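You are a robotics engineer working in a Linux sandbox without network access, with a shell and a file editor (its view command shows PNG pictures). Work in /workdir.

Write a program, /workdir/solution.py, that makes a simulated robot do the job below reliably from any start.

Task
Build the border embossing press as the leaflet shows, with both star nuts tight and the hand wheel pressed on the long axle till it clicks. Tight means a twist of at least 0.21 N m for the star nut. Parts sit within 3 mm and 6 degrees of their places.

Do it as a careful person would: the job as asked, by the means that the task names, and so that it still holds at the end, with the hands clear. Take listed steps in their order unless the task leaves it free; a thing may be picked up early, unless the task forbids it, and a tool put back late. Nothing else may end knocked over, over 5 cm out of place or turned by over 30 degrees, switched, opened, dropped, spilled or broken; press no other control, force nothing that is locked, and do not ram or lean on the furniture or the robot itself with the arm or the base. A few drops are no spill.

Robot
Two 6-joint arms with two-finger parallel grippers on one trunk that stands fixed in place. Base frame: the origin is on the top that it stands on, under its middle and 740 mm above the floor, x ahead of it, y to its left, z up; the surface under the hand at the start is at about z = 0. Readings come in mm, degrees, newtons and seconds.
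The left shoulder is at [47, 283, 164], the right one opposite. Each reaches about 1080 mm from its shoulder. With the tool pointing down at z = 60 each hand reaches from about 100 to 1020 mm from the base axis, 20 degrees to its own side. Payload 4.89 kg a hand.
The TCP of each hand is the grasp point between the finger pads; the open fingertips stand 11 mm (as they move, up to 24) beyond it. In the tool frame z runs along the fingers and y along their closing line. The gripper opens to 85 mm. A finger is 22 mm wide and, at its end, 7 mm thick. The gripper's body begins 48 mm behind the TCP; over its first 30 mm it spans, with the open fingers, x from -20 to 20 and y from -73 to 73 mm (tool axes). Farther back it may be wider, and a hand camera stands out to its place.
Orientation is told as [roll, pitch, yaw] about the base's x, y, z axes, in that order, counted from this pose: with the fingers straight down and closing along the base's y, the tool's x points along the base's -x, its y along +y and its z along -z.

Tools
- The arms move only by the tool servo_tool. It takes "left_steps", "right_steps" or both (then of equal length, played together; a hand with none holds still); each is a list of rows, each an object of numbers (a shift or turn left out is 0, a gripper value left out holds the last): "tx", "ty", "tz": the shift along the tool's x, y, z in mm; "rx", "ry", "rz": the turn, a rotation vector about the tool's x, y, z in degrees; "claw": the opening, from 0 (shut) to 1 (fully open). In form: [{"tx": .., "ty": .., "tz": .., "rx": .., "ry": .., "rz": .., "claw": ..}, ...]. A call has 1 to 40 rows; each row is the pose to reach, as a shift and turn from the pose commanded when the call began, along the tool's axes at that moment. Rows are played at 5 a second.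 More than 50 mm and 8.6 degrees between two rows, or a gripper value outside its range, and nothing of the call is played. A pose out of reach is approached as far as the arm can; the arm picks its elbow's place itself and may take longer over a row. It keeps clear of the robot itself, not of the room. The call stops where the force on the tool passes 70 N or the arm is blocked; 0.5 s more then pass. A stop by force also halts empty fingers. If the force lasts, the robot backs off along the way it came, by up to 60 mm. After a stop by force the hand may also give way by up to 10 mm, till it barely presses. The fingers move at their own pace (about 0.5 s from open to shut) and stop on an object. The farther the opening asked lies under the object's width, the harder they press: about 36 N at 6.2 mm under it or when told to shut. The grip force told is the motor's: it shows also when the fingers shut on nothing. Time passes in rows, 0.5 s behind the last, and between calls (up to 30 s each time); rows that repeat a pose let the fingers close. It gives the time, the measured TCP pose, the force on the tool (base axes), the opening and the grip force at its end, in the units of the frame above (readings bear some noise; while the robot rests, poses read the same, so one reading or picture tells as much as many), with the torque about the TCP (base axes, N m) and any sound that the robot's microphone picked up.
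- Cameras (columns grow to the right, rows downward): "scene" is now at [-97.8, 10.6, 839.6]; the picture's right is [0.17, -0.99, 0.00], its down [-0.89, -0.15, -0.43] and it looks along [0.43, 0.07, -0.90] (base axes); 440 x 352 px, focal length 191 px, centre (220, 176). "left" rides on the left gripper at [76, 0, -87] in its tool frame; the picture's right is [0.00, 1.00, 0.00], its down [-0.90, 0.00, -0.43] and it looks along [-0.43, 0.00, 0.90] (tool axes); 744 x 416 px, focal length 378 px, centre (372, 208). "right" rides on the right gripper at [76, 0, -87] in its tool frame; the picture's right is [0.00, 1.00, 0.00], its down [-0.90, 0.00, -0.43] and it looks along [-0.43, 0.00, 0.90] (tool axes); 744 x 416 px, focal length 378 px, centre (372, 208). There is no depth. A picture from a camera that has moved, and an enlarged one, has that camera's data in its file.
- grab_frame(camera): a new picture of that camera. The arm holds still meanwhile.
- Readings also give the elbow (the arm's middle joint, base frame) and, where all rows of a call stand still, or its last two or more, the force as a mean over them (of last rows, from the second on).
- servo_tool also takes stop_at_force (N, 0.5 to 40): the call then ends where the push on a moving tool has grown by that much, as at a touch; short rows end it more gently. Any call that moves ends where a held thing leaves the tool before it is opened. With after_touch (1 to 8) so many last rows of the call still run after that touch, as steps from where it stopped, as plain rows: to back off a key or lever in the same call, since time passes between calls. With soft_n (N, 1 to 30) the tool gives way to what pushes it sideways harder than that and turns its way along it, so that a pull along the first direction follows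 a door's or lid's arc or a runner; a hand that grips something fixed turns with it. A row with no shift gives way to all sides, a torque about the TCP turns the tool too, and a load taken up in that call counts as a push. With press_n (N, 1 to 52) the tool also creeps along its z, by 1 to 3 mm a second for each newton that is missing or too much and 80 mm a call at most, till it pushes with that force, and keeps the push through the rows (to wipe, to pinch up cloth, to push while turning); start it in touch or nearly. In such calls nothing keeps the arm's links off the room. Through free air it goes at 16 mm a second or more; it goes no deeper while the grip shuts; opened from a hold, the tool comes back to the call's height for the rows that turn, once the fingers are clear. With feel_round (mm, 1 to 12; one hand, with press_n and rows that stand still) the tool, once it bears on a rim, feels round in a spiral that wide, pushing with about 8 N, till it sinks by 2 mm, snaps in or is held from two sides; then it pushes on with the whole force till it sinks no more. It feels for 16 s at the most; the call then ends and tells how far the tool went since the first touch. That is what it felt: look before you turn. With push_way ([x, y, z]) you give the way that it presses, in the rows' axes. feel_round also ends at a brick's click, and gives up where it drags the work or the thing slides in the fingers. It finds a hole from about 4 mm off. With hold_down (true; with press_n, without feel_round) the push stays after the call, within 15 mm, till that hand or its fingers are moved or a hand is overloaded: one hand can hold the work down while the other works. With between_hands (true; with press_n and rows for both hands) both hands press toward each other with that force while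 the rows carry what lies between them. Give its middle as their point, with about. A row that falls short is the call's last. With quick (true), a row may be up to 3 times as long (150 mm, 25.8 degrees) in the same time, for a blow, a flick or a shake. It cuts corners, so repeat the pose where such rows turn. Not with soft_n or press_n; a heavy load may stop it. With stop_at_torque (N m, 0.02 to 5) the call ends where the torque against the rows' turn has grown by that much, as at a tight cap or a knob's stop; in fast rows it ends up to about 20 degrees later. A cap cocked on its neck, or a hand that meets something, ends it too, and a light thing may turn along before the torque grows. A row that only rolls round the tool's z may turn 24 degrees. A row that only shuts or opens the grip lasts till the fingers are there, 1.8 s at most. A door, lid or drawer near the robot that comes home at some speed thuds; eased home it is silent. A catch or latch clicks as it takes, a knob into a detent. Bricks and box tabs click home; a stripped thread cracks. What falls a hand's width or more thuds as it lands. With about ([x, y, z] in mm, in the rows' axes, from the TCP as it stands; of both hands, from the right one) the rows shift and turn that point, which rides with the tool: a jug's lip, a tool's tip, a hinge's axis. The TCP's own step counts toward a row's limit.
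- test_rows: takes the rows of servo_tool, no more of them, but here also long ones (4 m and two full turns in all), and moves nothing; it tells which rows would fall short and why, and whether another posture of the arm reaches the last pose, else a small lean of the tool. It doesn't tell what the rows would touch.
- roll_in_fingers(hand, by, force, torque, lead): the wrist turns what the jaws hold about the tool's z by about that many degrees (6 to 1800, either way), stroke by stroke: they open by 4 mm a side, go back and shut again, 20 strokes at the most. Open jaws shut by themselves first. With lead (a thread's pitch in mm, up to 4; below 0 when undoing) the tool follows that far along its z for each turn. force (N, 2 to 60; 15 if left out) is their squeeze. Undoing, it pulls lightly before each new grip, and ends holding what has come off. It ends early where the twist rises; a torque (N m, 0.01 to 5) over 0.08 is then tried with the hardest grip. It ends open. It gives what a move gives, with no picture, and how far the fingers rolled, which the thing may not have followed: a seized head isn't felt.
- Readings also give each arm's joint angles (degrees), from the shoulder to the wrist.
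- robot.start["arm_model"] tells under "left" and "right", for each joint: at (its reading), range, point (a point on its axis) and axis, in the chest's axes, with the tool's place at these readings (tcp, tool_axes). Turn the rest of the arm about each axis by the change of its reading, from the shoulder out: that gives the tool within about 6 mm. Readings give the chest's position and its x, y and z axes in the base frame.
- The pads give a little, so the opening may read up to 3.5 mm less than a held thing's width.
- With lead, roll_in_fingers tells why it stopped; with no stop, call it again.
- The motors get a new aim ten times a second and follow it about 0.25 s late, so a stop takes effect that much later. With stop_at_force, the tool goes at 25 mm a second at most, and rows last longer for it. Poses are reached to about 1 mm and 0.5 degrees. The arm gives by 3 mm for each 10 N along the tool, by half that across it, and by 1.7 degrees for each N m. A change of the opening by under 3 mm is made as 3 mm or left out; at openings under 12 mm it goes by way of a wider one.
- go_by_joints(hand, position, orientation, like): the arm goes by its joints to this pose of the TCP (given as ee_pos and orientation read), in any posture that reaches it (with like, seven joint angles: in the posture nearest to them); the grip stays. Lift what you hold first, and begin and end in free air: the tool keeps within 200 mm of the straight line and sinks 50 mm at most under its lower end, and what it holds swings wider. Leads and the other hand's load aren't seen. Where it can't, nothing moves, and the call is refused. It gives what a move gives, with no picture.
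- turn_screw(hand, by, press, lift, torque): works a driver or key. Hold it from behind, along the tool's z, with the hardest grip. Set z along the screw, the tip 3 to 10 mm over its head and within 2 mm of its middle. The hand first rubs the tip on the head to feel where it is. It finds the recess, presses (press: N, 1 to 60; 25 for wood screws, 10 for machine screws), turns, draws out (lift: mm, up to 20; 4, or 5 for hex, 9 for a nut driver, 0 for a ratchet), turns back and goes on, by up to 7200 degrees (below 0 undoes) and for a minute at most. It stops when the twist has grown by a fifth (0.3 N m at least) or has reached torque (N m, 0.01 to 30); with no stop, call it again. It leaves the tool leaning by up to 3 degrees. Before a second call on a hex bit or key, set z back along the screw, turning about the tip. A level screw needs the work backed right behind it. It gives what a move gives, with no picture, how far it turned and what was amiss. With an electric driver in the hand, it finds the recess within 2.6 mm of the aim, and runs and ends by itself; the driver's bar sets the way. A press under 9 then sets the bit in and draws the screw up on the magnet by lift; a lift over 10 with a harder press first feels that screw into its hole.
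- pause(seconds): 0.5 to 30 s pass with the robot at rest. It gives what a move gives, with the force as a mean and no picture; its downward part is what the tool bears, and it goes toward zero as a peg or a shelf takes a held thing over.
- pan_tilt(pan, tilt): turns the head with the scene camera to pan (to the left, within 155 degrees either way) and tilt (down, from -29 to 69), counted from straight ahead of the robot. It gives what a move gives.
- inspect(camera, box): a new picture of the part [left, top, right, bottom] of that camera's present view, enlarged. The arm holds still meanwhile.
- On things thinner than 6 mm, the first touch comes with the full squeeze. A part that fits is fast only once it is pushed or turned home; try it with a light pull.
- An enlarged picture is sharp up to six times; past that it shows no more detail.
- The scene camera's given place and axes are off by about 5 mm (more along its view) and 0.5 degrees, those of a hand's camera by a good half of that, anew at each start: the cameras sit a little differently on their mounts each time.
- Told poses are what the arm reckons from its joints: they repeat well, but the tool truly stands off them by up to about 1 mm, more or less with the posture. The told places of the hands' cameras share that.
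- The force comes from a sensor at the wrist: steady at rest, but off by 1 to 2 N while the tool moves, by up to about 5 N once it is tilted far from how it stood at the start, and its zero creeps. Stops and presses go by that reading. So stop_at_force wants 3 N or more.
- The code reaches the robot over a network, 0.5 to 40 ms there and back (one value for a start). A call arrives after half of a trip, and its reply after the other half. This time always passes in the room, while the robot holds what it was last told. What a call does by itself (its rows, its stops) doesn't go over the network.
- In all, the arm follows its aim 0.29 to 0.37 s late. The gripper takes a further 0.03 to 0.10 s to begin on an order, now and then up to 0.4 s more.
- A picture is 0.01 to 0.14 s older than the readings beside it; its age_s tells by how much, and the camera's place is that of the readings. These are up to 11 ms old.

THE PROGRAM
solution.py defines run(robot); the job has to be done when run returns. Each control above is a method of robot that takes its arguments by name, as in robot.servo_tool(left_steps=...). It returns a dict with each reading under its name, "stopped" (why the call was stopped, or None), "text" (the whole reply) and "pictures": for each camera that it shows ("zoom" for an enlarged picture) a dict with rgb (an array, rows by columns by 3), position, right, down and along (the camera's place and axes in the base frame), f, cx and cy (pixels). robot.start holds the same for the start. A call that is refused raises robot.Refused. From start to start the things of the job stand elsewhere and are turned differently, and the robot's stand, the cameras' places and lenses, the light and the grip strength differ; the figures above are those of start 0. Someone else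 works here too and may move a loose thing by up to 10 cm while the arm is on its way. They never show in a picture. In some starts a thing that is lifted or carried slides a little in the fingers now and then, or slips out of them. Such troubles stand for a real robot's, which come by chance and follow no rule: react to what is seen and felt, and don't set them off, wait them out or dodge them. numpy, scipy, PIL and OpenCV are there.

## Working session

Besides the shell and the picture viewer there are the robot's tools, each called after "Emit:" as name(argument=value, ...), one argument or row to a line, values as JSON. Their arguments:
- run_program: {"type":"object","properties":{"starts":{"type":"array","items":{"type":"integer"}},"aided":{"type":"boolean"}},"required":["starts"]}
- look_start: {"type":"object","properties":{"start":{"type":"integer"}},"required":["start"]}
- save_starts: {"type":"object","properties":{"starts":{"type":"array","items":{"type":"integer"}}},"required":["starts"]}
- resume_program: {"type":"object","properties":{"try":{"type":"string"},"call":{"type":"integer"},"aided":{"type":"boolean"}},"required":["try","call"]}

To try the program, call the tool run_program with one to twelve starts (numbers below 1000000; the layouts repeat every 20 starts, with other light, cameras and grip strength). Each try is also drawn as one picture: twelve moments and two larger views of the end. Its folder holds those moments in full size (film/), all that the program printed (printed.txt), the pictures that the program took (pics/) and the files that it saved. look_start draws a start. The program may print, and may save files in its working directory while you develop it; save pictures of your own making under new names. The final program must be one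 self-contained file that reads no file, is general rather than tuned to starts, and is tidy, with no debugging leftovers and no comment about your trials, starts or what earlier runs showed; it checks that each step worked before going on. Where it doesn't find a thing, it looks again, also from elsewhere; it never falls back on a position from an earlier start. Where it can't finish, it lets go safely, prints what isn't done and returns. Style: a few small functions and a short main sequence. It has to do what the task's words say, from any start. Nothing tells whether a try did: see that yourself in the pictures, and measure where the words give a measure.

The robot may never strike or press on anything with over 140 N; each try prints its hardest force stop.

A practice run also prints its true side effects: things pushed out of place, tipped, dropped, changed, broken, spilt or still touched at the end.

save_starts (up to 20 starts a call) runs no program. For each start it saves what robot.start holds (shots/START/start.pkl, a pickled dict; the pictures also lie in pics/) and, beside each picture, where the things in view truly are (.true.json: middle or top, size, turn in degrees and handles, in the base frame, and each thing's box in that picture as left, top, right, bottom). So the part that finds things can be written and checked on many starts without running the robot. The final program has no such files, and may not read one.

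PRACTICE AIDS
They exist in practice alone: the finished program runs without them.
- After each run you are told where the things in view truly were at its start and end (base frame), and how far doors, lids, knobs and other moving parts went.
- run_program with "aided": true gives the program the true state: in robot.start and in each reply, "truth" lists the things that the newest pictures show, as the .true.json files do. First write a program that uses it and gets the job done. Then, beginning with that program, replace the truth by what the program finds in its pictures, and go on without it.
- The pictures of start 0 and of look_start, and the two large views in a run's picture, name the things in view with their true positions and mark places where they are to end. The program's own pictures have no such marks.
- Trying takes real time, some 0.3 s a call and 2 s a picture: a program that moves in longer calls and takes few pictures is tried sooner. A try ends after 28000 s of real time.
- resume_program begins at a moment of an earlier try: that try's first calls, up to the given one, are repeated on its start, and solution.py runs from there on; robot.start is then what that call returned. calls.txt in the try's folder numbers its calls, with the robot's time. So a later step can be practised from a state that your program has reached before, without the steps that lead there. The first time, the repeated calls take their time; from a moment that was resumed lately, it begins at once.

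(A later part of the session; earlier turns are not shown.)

View /workdir/runs/045_start149/film.png

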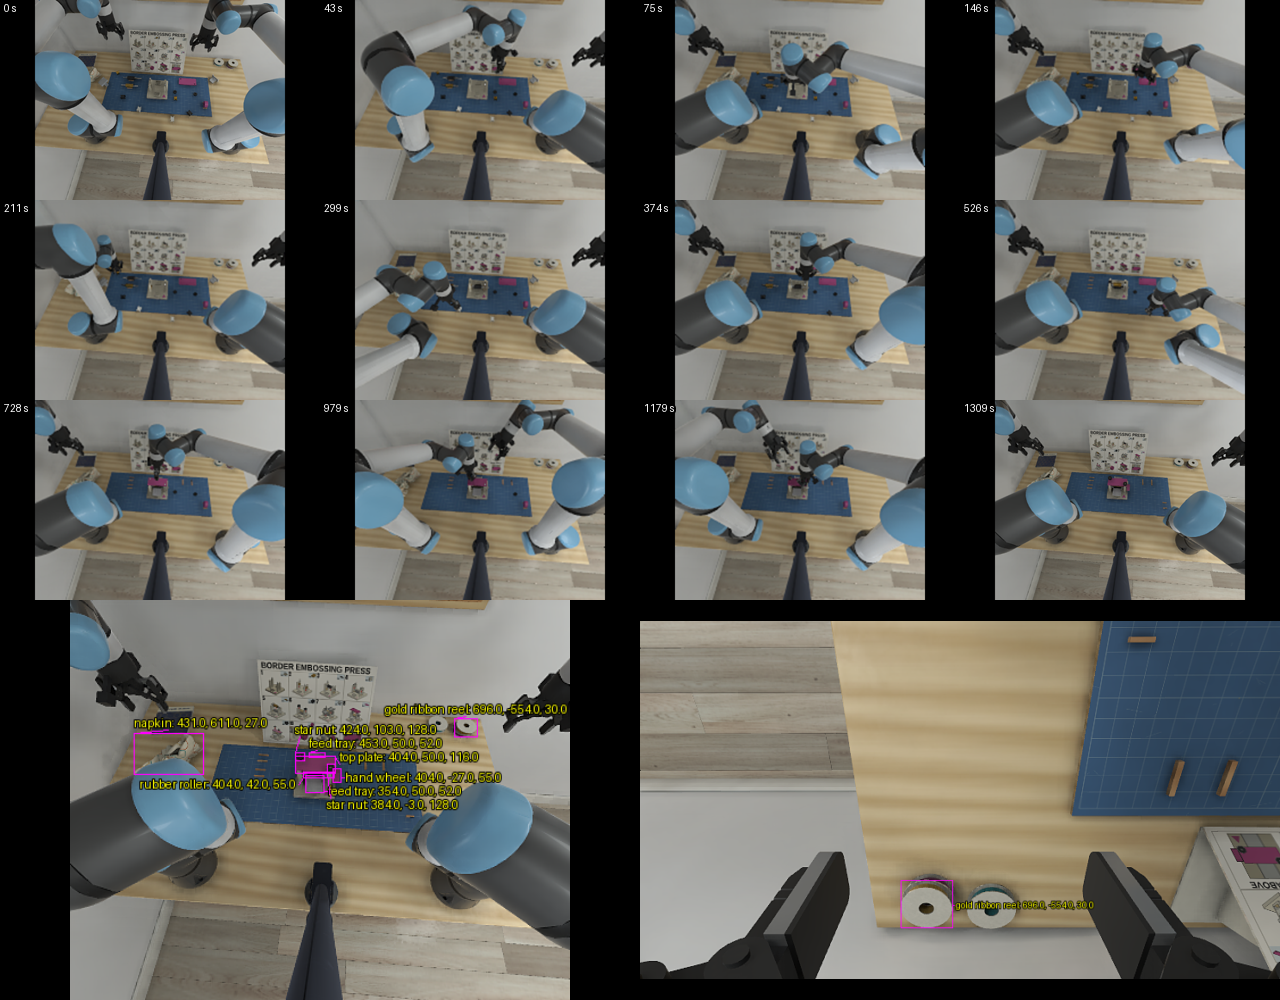

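```bash
cd /workdir && sed -n 520,1060p solution.py
```

```text
    return np.linalg.solve(sum(across), sum(m @ p for m, p in zip(across, [*eyes, near])))


def distinct(rotations, kind, least):
    """The indices of the rotations that look at least so many degrees different from those kept before them."""
    alike, kept, seen = np.array([a[:3, :3] for a in kind.alike]), [], np.zeros((0, 9))
    for i, rotation in enumerate(rotations):
        if not np.any(seen @ rotation.ravel() > 1 + 2 * np.cos(np.radians(least))):
            kept.append(i)
            seen = np.vstack([seen, (rotation @ alike).reshape(-1, 9)])
    return kept


@functools.cache
def resting_ups(kind):
    """The directions in a part that point up when it lies stably on a level top."""
    hull, pieces, faces = ConvexHull(kind.solid.corners), kind.solid.pieces, []
    middle = np.average([piece.mean(axis=0) for piece in pieces], 0, [ConvexHull(piece).volume for piece in pieces])
    for *normal, offset in np.unique(hull.equations.round(4), axis=0):
        foot = middle - (middle @ normal + offset) * np.array(normal)
        if np.all(hull.equations[:, :3] @ foot + hull.equations[:, 3] < 0.02):
            faces.append(-unit(normal))
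    ups = []
    for up in sorted(faces, key=lambda up: -up[2]):
        if all(angle(a[:3, :3] @ up, other) > 10 for a in kind.alike for other in ups):
            ups.append(up)
    return ups


@functools.cache
def attitudes(kind, leaning):
    """Rotations to try: those of a part that lies level, or all that it can have when it leans on something."""
    rotations = Rotation.random(12000, 0).as_matrix() if leaning else [
        turn(yaw * Z) @ swing(up, Z) for up in resting_ups(kind) for yaw in range(0, 360, 10)]
    return [rotations[i] for i in distinct(rotations, kind, 13 if leaning else 8)]


def fit_quality(views, solid, place, others=()):
    """Evidence for a pose: the length of edges found, less a share of those looked for."""
    share, length = agreement(views, solid, place, others)
    return (share - 0.4) * length


def search(views, kind, middle, rotations, others=(), tries=5):
    """The best fitting pose of a part near a point, out of the given rotations."""
    def guess(rotation):
        scores, rays = zip(*(patch.best_shift(solid, rotation) for patch in patches))
        point = crossing([view.eye for view in views], rays, middle)
        miss = max(np.linalg.norm(np.cross(point - view.eye, ray)) for view, ray in zip(views, rays))
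        return Match(sum(scores) - 4 * max(0, miss - 1.5), kind, pose(point, rotation))

    def climb(best):
        for step in (6, 6, 6, 3):
            best = best_of([best] + [guess(turn(by * axis) @ best.pose[:3, :3])
                                     for axis in (X, Y, Z) for by in both(step)])
        return best

    solid = kind.solid
    patches = [Patch(view, middle, solid.radius, 6 + 0.3 * solid.radius) for view in views]
    guesses = sorted(map(guess, rotations), key=lambda match: -match.quality)[:8 * tries]
    guesses = [guesses[i] for i in distinct([match.pose[:3, :3] for match in guesses], kind, 25)[:tries]]
    reaches = np.array([3, 2.5, 2, 1.5, 1.2, 0.8, 0.8]) * patches[0].cell
    fits = [refine(views, solid, match.pose, others, reaches) for match in guesses + list(map(climb, guesses[:2]))]
    fits.sort(key=lambda place: -fit_quality(views, solid, place, others))
    return max((refine(views, solid, place, others, (2, 2, 2, 1.3, 0.8, 0.8)) for place in fits[:2]),
               key=lambda place: fit_quality(views, solid, place, others))


def settled(views, kind, start, others, firmness):
    """The fit nearest to a pose, to which firmness ties it."""
    place = refine(views, kind.solid, start, others, prior=start, firmness=firmness)
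    return Match(agreement(views, kind.solid, place, others)[0], kind, place)


def track(views, kind, guess, tool_axes, others):
    """The match of a part that may have slid or pivoted between the pads since it was at the guess."""
    firmness = np.c_[np.zeros((3, 3)), np.diag([1.2, 0.4, 1.2]) @ tool_axes.T]
    pivoted = [turn(by * tool_axes[:, 1]) @ guess[:3, :3] for by in range(-48, 49, 8)]
    pivoted += [guess[:3, :3] @ turn(by * Z) for by in range(-24, 25, 8) if kind is NUT]
    match = settled(views, kind, guess, others, firmness)
    starts = [search(views, kind, guess[:3, 3], pivoted, others, tries=2)]
    starts += [shifted(guess, -by * Z) for by in (4, 8, 12, 16, 20) if match.quality < 0.7]
    slid = best_of(settled(views, kind, start, others, firmness) for start in starts)
    match = slid if slid.quality > max(match.quality + 0.06, 0.5) else match
    return match._replace(pose=kind.spun_like(match.pose, guess)) if kind in ROLLERS else match


def recentred(view, solid, guess, slack):
    """The pose, moved across the line of sight to where the solid fits the picture best."""
    ray = Patch(view, guess[:3, 3], solid.radius, slack).best_shift(solid, guess[:3, :3])[1]
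    return pose(view.eye + ray * np.linalg.norm(guess[:3, 3] - view.eye), guess[:3, :3])


def calibrate(views, guess):
    """The camera's true seat on its mount and the frame's pose, from views with the hand held differently."""
    seen = [inv(view.camera) @ refine([view], FRAME, recentred(view, FRAME, guess, 14)) for view in views]

    def misfit(x):
        mount, frame = nudged(np.eye(4), x[:6]), nudged(guess, x[6:])
        errors = [difference(view.told @ mount @ one, frame) / (0.3, 0.3, 0.3, 0.1, 0.1, 0.1)
                  for view, one in zip(views, seen)]
        return np.r_[np.ravel(errors), x[:3] / 3, x[3:6] / 0.4, (frame[2, 3] - BOARD_TOP) / 0.3]

    x = least_squares(misfit, np.zeros(12), loss="soft_l1").x
    return nudged(np.eye(4), x[:6]), nudged(guess, x[6:])


# ---------------------------------------------------------------- the arms

TOOL_DOWN = np.diag([-1.0, 1, -1])
CAMERA = pose((76, 0, -87), np.column_stack([Y, turn(-25.5 * Y) @ -X, turn(-25.5 * Y) @ Z]))
FULL_GAP, EMPTY = 85, 5
LAG = np.repeat((0.9, 0.45), 3)  # how far the tool may rest from its commanded pose
MAST = np.array([-100, 0])       # where the head stands


class Posture(NamedTuple):
    """How an arm stands."""
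    heading: float
    twist: float       # the last joint's angle
    wrist: np.ndarray  # points along the wrist, from the hand to the forearm
    elbow: np.ndarray  # where the forearm begins
    slack: float       # how far the arm is from its limits


def fingertip(gap):
    """How far the fingertips stand beyond the TCP."""
    return np.interp(gap, (0, 21, 35, 51, 68, 85), (24, 23.3, 22, 19.5, 15.8, 11))


def hand_pieces(gap):
    """The convex pieces of the fingers, the gripper's body and the camera."""
    tip, pieces = fingertip(gap), []
    for j in both(1):
        y = j * (gap / 2 + np.array([0, 7, 14, 31]))
        pieces += [box(both(11), y[:2], (tip - 37.5, tip)), box(both(8), y[1:3], (tip - 40, tip - 6))]
        pieces.append(np.vstack([box(both(15), y[[0, 2]], [tip - 38]), box(both(15), y[[0, 3]], [tip - 47]),
                                 box(both(18), (7 * j, 70 * j), (-95, -68))]))
    return pieces + [box(both(16), both(20), (-95, -49)), cylinder(39, -142 * Z, -97 * Z, 12),
                     box((-54, -30), both(17), (-120, -85)), box((66, 97), both(13), (-117, -84))]


@functools.cache
def hand_shape(gap):
    return Solid(hand_pieces(gap), step=5)


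@functools.cache
def finger_shape(gap):
    """The fingers as the hand's camera sees them, with a margin."""
    return Solid([piece + 0.8 * np.sign(piece - piece.mean(axis=0)) for piece in hand_pieces(gap)[:6]])


def tool_axes(pointing, yaw):
    """The rotation of a tool that is turned by yaw while it points down, and then swung to point that way."""
    return swing(-Z, pointing) @ turn(yaw * Z) @ TOOL_DOWN


class Arm:
    """One arm with its gripper and camera."""

    def __init__(self, robot, side):
        self.robot, self.side = robot, side
        self.foot = np.add(robot.start["arm_model"][side]["point"][0], robot.start["chest position"])
        self.sign = np.sign(self.foot[1])
        self.lens = Lens()
        self.held = None  # the part in the fingers
        self.hold = None  # the tool's pose in that part's axes
        self.width = 0    # the gap at which it is held
        self.aim = None   # the pose last commanded, which rows count from
        self.sounds = ""
        self.read(robot.start)

    def read(self, reply):
        """Takes in the readings, and notices if the held part has gone."""
        angles = reply[self.side + "_orientation"]
        self.pose = pose(reply[self.side + "_ee_pos"],
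                         Rotation.from_euler("xyz", angles, degrees=True).as_matrix() @ TOOL_DOWN)
        lag = np.zeros(6) if self.aim is None else difference(self.pose, self.aim)
        self.aim = nudged(self.pose, lag.clip(-LAG, LAG) * (abs(lag) < 3 * LAG))
        self.gap = reply[self.side + "_finger_gap"]
        self.force = np.array(reply[self.side + "_force"])
        self.stopped = reply["stopped"]
        self.sounds += str(reply.get("heard", ""))
        if self.held and self.gap < max(EMPTY, self.width - 6):
            self.width = self.gap
            raise Trouble(f"the {self.held.kind.name} has slipped")

    def posture(self, tool):
        """How the arm stands for a pose of the tool, from the lengths of its links."""
        pointing = tool[:3, 2]
        wrist = tool[:3, 3] - 242 * pointing
        dx, dy = (wrist - self.foot)[:2]
        heading = np.arctan2(dy, dx) + self.sign * np.arcsin(min(1, 134 / np.hypot(dx, dy)))
        ahead, left = np.array([[np.cos(heading), np.sin(heading), 0], [-np.sin(heading), np.cos(heading), 0]])
        outward, aside = unit(np.cross(pointing, left)), self.sign * left
        twist = np.degrees(np.arctan2(np.cross(outward, tool[:3, 0]) @ pointing, -outward @ tool[:3, 0]))
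        knee, shoulder = wrist - 100 * outward, self.foot - 137 * aside
        span = np.linalg.norm(knee - shoulder)
        lean = (np.arctan2((knee - shoulder) @ ahead, (knee - shoulder)[2])
                - np.arccos(min(1, (425 ** 2 + span ** 2 - 392 ** 2) / (2 * 425 * span))))
        elbow = shoulder + 425 * (np.sin(lean) * ahead + np.cos(lean) * Z)
        hand = apply(tool, hand_shape(FULL_GAP).corners)
        points = np.array([wrist + 70 * pointing, wrist, wrist - 25 * pointing, wrist + 20 * outward, knee,
                           knee + 65 * aside, knee + 130 * aside])
        slack = min(span - 158, 790 - span, 166 - abs(twist), np.linalg.norm(elbow[:2] - MAST) - 150,
                    from_line(hand, shoulder, elbow) - 95, from_line(hand, self.foot, self.foot - 80 * Z) - 115,
                    from_line(hand, elbow + 130 * aside, knee + 126 * aside) - 88,
                    np.linalg.norm((np.vstack([hand, points]) - self.foot * (1, -1, 1))[:, :2], axis=1).min() - 240)
        return Posture(np.degrees(heading), twist, points, elbow + 130 * aside, slack)

    def bulk(self):
        """The hand, the wrist and the forearm as they stand now, as (solid, pose)."""
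        posture = self.posture(self.pose)
        joints = [self.pose[:3, 3] - 120 * self.pose[:3, 2], *posture.wrist[[1, 4, 6]], posture.elbow]
        links = [cylinder(58, a - 15 * unit(b - a), b + 50 * unit(b - a), 8) for a, b in zip(joints, joints[1:])]
        return [(hand_shape(round(self.gap)), self.pose), (Solid(links, step=15), np.eye(4))]

    def yaw(self, tool):
        """The tool's yaw, counted so that it doesn't jump within the last joint's range."""
        flat = swing(tool[:3, 2], -Z) @ tool[:3, :3] @ TOOL_DOWN
        rough = sum(self.posture(tool)[:2])
        return rough + (np.degrees(np.arctan2(flat[1, 0], flat[0, 0])) - rough + 180) % 360 - 180

    def line(self, start, end, step=40):
        """Poses along the straight way between two poses, close enough together to be rows."""
        yaws = self.yaw(start), self.yaw(end)
        shift = end[:3, 3] - start[:3, 3]
        count = int(max(np.linalg.norm(shift) / step, np.hypot(angle(start[:3, 2], end[:3, 2]) * 1.3,
                                                               yaws[1] - yaws[0]) / 7) - 1e-6) + 1
        return [pose(start[:3, 3] + t * shift, tool_axes((1 - t) * start[:3, 2] + t * end[:3, 2],
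                                                         (1 - t) * yaws[0] + t * yaws[1]))
                for t in np.arange(1, count + 1) / count]

    def rows(self, poses, gap=None):
        """The poses as the servo's rows."""
        rows, twist = [], np.zeros(3)
        for step in (inv(self.aim) @ tool for tool in poses):
            short = turn_vector(step[:3, :3])
            twist = min((short, short - 360 * unit(short)), key=lambda way: np.linalg.norm(way - twist))
            rows.append(dict(zip(("tx", "ty", "tz", "rx", "ry", "rz"), np.r_[step[:3, 3], twist].tolist())))
            if gap is not None:
                rows[-1]["claw"] = float(np.clip(gap / FULL_GAP, 0, 1))
        return {self.side + "_steps": rows}

    def play(self, poses, gap=None, **options):
        """Moves through the poses; tells whether it got to the end without a stop."""
        for i in range(0, len(poses), 40):
            reply = self.robot.servo_tool(**self.rows(poses[i:i + 40], gap), **options)
            self.aim = poses[i:i + 40][-1]
            self.read(reply)
            if self.stopped:
                return False
        return True

    def travel(self, poses, gap):
        """Moves through poses in free air; if something is in the way after all, it backs off the way it came."""
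        way = [self.aim] + poses
        if not self.play(poses, gap):
            reached = np.argmin([np.linalg.norm(difference(self.pose, tool)) for tool in way])
            for tool in way[:max(reached, 1)][::-1][:3]:
                self.move(tool, step=20)
            raise Trouble(f"the {self.side} arm has met something on its way")

    def move(self, tool, gap=None, step=40, **options):
        return self.play(self.line(self.aim, tool, step) + [tool], gap, **options)

    def shift(self, by, step=40, **options):
        return self.move(shifted(self.aim, by), step=step, **options)

    def grip(self, gap):
        self.play([self.aim], gap)

    def roll(self, by, **options):
        """Turns what is between the fingers about the tool's axis; tells how far."""
        reply = self.robot.roll_in_fingers(hand=self.side, by=by, **options)
        self.aim = None
        self.read(reply)
        return abs(reply["fingers rolled"])

    def feel(self):
        self.read(self.robot.pause(seconds=0.5))

    def part_pose(self):
        return self.pose @ inv(self.hold)

    def settle(self, tool, point=0 * Z, slack=0.55):
        """Takes out what is left of the way to a pose, at a point in the tool's axes; tells whether it is there.

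        The arm moves in steps of a millimetre, so the corrections are whole millimetres too.
        """
        for _ in range(3):
            error = np.r_[apply(tool, point) - apply(self.pose, point), difference(self.pose, tool)[3:]]
            if np.all(abs(error) < slack * np.repeat((1, 0.6), 3)):
                break
            if np.linalg.norm(self.force) > 20:
                return False
            twist = error[3:] * (abs(error[3:]) > 0.6 * slack)
            shift = error[:3] - np.cross(np.radians(twist), self.pose[:3, :3] @ point)
            if not self.move(nudged(self.aim, np.r_[shift.round(), twist]), step=10, stop_at_force=15):
                return False
        return abs(difference(self.pose, tool)).max() < 4

    def reaches(self, poses):
        """Whether the robot says that it can follow the poses."""
        some = np.unique(np.linspace(len(poses) - 1, 0, min(len(poses), 30)).round().astype(int))
        return "fall short" not in self.robot.test_rows(**self.rows([poses[i] for i in some]))["text"]

    def view(self, middle=None, half=None):
        """A picture from the hand's camera; enlarged to about half mm around a point if one is given."""
        if middle is None:
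            reply, name = self.robot.grab_frame(camera=self.side), self.side
        else:
            reply, name = self.robot.inspect(camera=self.side, box=self.region(middle, half)), "zoom"
        return View(reply["pictures"][name], self.lens, [(finger_shape(round(self.gap)), self.pose)])

    def region(self, middle, half):
        """The box of pixels that shows about half mm around a point."""
        whole = self.robot.start["pictures"][self.side]
        size = np.array(whole["rgb"].shape[1::-1])
        local = apply(inv(self.pose @ CAMERA @ self.lens.mount), middle)
        scale = whole["f"] / max(local[2], 1)
        extent = size / 2 * np.clip(scale * half / (size[1] / 2), 1 / 6, 1)
        pixel = np.clip(scale * local[:2] + (whole["cx"], whole["cy"]), extent, size - extent)
        return [int(v) for v in np.r_[pixel - extent, pixel + extent].round()]


def eye_of(tool):
    return (tool @ CAMERA)[:3, 3]


def looking(target, distance, slant, yaw):
    """The tool pose whose camera faces the target from that distance, so many degrees off the vertical."""
    rotation = turn(yaw * Z) @ turn((25.5 - slant) * Y) @ TOOL_DOWN
    return pose(target - rotation @ (CAMERA[:3, 3] + distance * CAMERA[:3, 2]), rotation)


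# ---------------------------------------------------------------- finding things on the bench

CELL = 2
GRID = np.mgrid[40:820:CELL, -800:950:CELL].transpose(1, 2, 0).astype(float)  # the cells of a map of the table
NEEDED = {BRASS: 2, RUBBER: 1, WHITE: 2, PATTERN: 1, BLACK: 2, TRAY: 2, PLATE: 1, NUT: 2, WHEEL: 1}
ARM_FOOT = Solid([cylinder(80, -164 * Z, 0 * Z, 12)])


def board_colour(views):
    """The hue of the coldest pixels, which are the board's."""
    pixels = np.vstack([view.hues[::4, ::4].reshape(-1, 3) for view in views])
    return np.median(pixels[pixels[:, 0] < np.percentile(pixels[:, 0], 3) + 0.25], axis=0)


def colour_masks(hue, warmest=0.88):
    """Which hues, counted from the board's, are which colour; neutral ones are no warmer than warmest."""
    warm, green, bright = np.moveaxis(hue, -1, 0)
    pink, yellow = green < -0.25, (green > 0.13) & (warm > warmest + 0.27) | (green > 0.2)
    neutral = (warm > 0.25) & (warm < warmest) & ~pink & ~yellow
    return {"blue": warm < 0.22, "pink": pink, "yellow": yellow, "neutral": neutral,
            "pale": neutral & (bright > -0.45), "dark": neutral & (bright < 0.15)}


def at_pixels(image, pixels):
    return image[tuple(pixels.round().astype(int).clip(0, np.subtract(image.shape[1::-1], 1)).T[::-1])]


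def hues_at(view, points):
    return at_pixels(view.hues, view.project(points)) - view.lens.blue


def colour_share(views, kind, place, others=()):
    """How much of a part shows its colour, and how much of it is in sight in all the views together."""
    points, hits, seen = apply(place, kind.solid.inside), 0, 0
    for view in views:
        in_sight = view.sees(points, others)
        hits += np.mean(in_sight & colour_masks(hues_at(view, points))[kind.colour])
        seen += np.mean(in_sight)
    return hits / (seen + 1e-9), seen


def largest_region(mask, gaps):
    """The cells of the largest region in a map; its pieces may be so many cells apart along x and y."""
    mask = cv2.morphologyEx(mask.astype(np.uint8), cv2.MORPH_OPEN, np.ones((3, 3), np.uint8))
    count, labels, stats, _ = cv2.connectedComponentsWithStats(cv2.dilate(mask, np.ones(gaps, np.uint8)))
    if count < 2:
        raise Trouble("the bench doesn't look as expected")
    return GRID[(labels == 1 + np.argmax(stats[1:, cv2.CC_STAT_AREA])) & (mask > 0)]


def colour_map(views, level, known=(), board=None):
    """For each colour, the cells of a level plane that show it in most views."""
    points = np.dstack([GRID, np.full(GRID.shape[:2], level)])
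    votes, seen = collections.defaultdict(float), 0
    for view in views:
        pixels = view.project(points)
        covered = view.outline(view.hand + list(known), grow=3).astype(np.float32)
        shown = view.shows(points) & (sample(covered, pixels) < 0.5)
        hue = sample(view.hues, pixels) - view.lens.blue.astype(np.float32)
        wooden = (shown & (hue[..., 0] > 0.75) & (hue[..., 0] < 1.3) & (abs(hue[..., 1]) < 0.13)).astype(np.float32)
        wood = (cv2.blur(hue[..., 0] * wooden, (61, 61)) + 0.009) / (cv2.blur(wooden, (61, 61)) + 0.01)
        bare = board is not None and np.all(abs(apply(inv(board), points)[..., :2]) < (150, 375), axis=-1)
        for colour, mask in colour_masks(hue, np.where(bare, 0.93, wood - 0.17)).items():
            votes[colour] += mask & shown
        seen = seen + shown
    return {colour: vote > 0.6 * seen for colour, vote in votes.items()}


def spots(mask):
    """The middles and radii of the blobs in a map; a long or lumpy blob gives several."""
    mask = cv2.morphologyEx(mask.astype(np.uint8), cv2.MORPH_OPEN, np.ones((2, 2), np.uint8))
    depth = cv2.distanceTransform(cv2.morphologyEx(mask, cv2.MORPH_CLOSE, np.ones((5, 5), np.uint8)), cv2.DIST_L2, 5)
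    depth = cv2.GaussianBlur(depth, (0, 0), 1) * CELL
    left, found = depth.copy(), []
    while left.max() > 4.5:
        peak = np.unravel_index(np.argmax(left), left.shape)
        radius, away = depth[peak], np.linalg.norm(GRID - GRID[peak], axis=-1)
        labels = cv2.connectedComponents(((depth > 0.7 * radius) & (away < 3 * radius)).astype(np.uint8))[1]
        ridge = labels == labels[peak]
        if depth[ridge].max() < 1.15 * radius:
            found.append((GRID[ridge].mean(axis=0), radius))
        left[ridge | (away < radius + 6)] = 0
    return found


def hole_in_sight(views, place):
    """Evidence that the wheel has its hole on the side that this pose says: dark in the middle of that face only."""
    evidence = 0
    for view, side in itertools.product(views, both(1)):
        middle, ring = (apply(place, circle(radius, side * 10.7 * Y, Y)) for radius in (2, 11))
        facing = side * place[:3, 1] @ unit(view.eye - middle[0])
        if facing > 0.15 and view.shows(ring).all():
            inner, outer = (np.median(sample(view.tones(0), view.project(points)[None])[..., 0])
                            for points in (middle, ring))
            evidence += side * facing * (outer - inner - 0.2)
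    return evidence


class Thing:
    """A part whose place is known."""

    def __init__(self, kind, place):
        self.kind, self.pose = kind, place
        self.seat = None   # the seat in the press that it has been seen in
        self.tried = []    # the tool poses at which it was gone for
        self.fast = False  # whether it has been screwed tight or has clicked on


class Sighting(NamedTuple):
    """A blob of colour that could be one of some kinds of part."""
    middle: np.ndarray
    kinds: list
    match: Match


class Bench:
    """What is known of the board, the frame, the leaflet and the parts."""

    def __init__(self, views, arms):
        self.feet = [(ARM_FOOT, pose(arm.foot)) for arm in arms]
        self.bare = self.board = self.fixed = self.borders = None
        self.lay_out(views)
        self.frame, self.things, self.clutter = self.find_frame(views), [], []

    def lay_out(self, views):
        """Finds the board and the leaflet, and from them the space that the arms keep to."""
        self.bare = colour_map(views, BOARD_TOP)["blue"]
        middle, size, yaw = cv2.minAreaRect(largest_region(self.bare, (7, 7)).astype(np.float32))
        if abs(min(size) - 330) > 25 or abs(max(size) - 780) > 25:
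            raise Trouble("the board is not wholly in sight")
        self.board = pose((*middle, BOARD_TOP), turn(((yaw + 45) % 90 - 45) * Z))
        leaflet = self.find_leaflet(views)
        self.fixed = self.feet + [leaflet]
        self.borders = [(BORDER, pose(side * max(side * middle[1] + 760, 660) * Y, turn((90 - 90 * side) * Z)))
                        for side in both(1)] + [(BORDER, pose((leaflet[1][0, 3] + 90) * X, turn(-90 * Z)))]

    def on_board(self, margin, points=GRID):
        local = (points[..., :2] - self.board[:2, 3]) @ self.board[:2, :2]
        return np.all(abs(local) < np.add((165, 390), margin), axis=-1)

    def find_leaflet(self, views):
        """The standing leaflet as (solid, pose); taken to be longer where its ends aren't plain to see."""
        behind = (GRID[..., 0] > self.board[0, 3]) & ~self.on_board(4) & self.on_board((110, 0))
        paper = largest_region(colour_map(views, 0)["pale"] & behind, (5, 31))
        ys = np.unique(paper[:, 1])
        foot = np.array([paper[paper[:, 1] == y, 0].min() for y in ys])
        slope, offset = least_squares(lambda c: c[0] * ys + c[1] - foot, (0, np.median(foot)), loss="cauchy").x
        ends = np.percentile(ys[abs(slope * ys + offset - foot) < 16], (1, 99))
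        axes = turn(-np.degrees(np.arctan(slope)) * Z)
        return (leaflet_shape(420 + abs(np.ptp(ends) - 410)),
                pose((slope * ends.mean() + offset, ends.mean(), 0) + 94 * axes[:, 0], axes))

    def find_frame(self, views):
        """The frame's pose; its pink triangle tells which way round it stands."""
        maps = colour_map(views, BOARD_TOP + TRIANGLE[0, 2], board=self.board)
        middle, radius = max(spots(maps["neutral"] & self.on_board(0)), key=lambda spot: spot[1], default=(None, 0))
        if radius < 40:
            raise Trouble("the frame is not in sight")
        middle = np.array([*middle, BOARD_TOP])
        near = sorted(views, key=lambda view: np.linalg.norm(view.eye - middle))[:3]
        place = search(near, FRAME_KIND, middle, [turn(yaw * Z) for yaw in range(-90, 90, 5)])
        return max((place, place @ pose(rotation=turn(180 * Z))), key=lambda p: np.sum(
            np.linalg.norm(GRID[maps["pink"]] - apply(p, TRIANGLE.mean(axis=0))[:2], axis=1) < 15))

    def follow_frame(self, views):
        """Takes note if the frame, with what is in it, has been moved."""
        def fit(place):
            place = nudged(self.frame, difference(self.frame, place) * (1, 1, 0, 0, 0, 1))
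            contents = [(solid, place @ inv(self.frame) @ where) for solid, where in self.press()[1:]]
            return Match(agreement(views, FRAME, place, contents)[0], FRAME_KIND, place)

        old, middle = fit(self.frame), self.frame[:3, 3]
        rotations = [turn(yaw * Z) @ self.frame[:3, :3] for yaw in range(-45, 46, 3)]
        starts = [middle] if old.quality > 0.5 else [middle, *circle(65, middle, sides=6)]
        new = best_of(fit(search(views, FRAME_KIND, start, rotations, self.press()[1:])) for start in starts)
        if new.quality > max(0.4, old.quality + 0.05) and abs(difference(self.frame, new.pose)).max() > 1.2:
            for thing in self.built_in():
                thing.pose = new.pose @ inv(self.frame) @ thing.pose
            self.frame = new.pose

    def align(self, views, others):
        """Takes the small errors out of the views' poses, with the frame as the reference."""
        firmness = np.diag([1, 1, 1, 3, 3, 3])
        for view in views:
            seen = refine([view], FRAME, self.frame, others, (3, 2, 2, 1.3, 0.8, 0.8), self.frame, firmness)
            view.shift = self.frame @ inv(seen)
        if agreement(views, FRAME, self.frame, others)[0] < 0.45:
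            raise Trouble("the frame is not where it has been")

    def find_clutter(self, views):
        """Notes the larger things that lie beside the board, such as a cloth, as mounds."""
        mask = colour_map(views, 10, self.solids() + self.fixed, self.board)["neutral"]
        mask &= self.on_board((60, 320)) & ~self.on_board(5)
        mask = cv2.morphologyEx(mask.astype(np.uint8), cv2.MORPH_CLOSE, np.ones((5, 5), np.uint8))
        count, labels = cv2.connectedComponents(cv2.morphologyEx(mask, cv2.MORPH_OPEN, np.ones((7, 7), np.uint8)))
        for region in (GRID[labels == label] for label in range(1, count)):
            if len(region) * CELL ** 2 > 6000:
                middle, rim = region.mean(axis=0), region[ConvexHull(region).vertices]
                mound = [(*share * (point - middle), z) for point in rim for share, z in ((1, 0), (1, 20), (0.7, 50))]
                self.clutter.append((Solid([mound], step=8), pose((*middle, 0))))

    def press(self, but=None):
        """The frame and what is built into it, as (solid, pose)."""
        return [(FRAME, self.frame)] + [(t.kind.solid, t.pose) for t in self.built_in() if t is not but]
```

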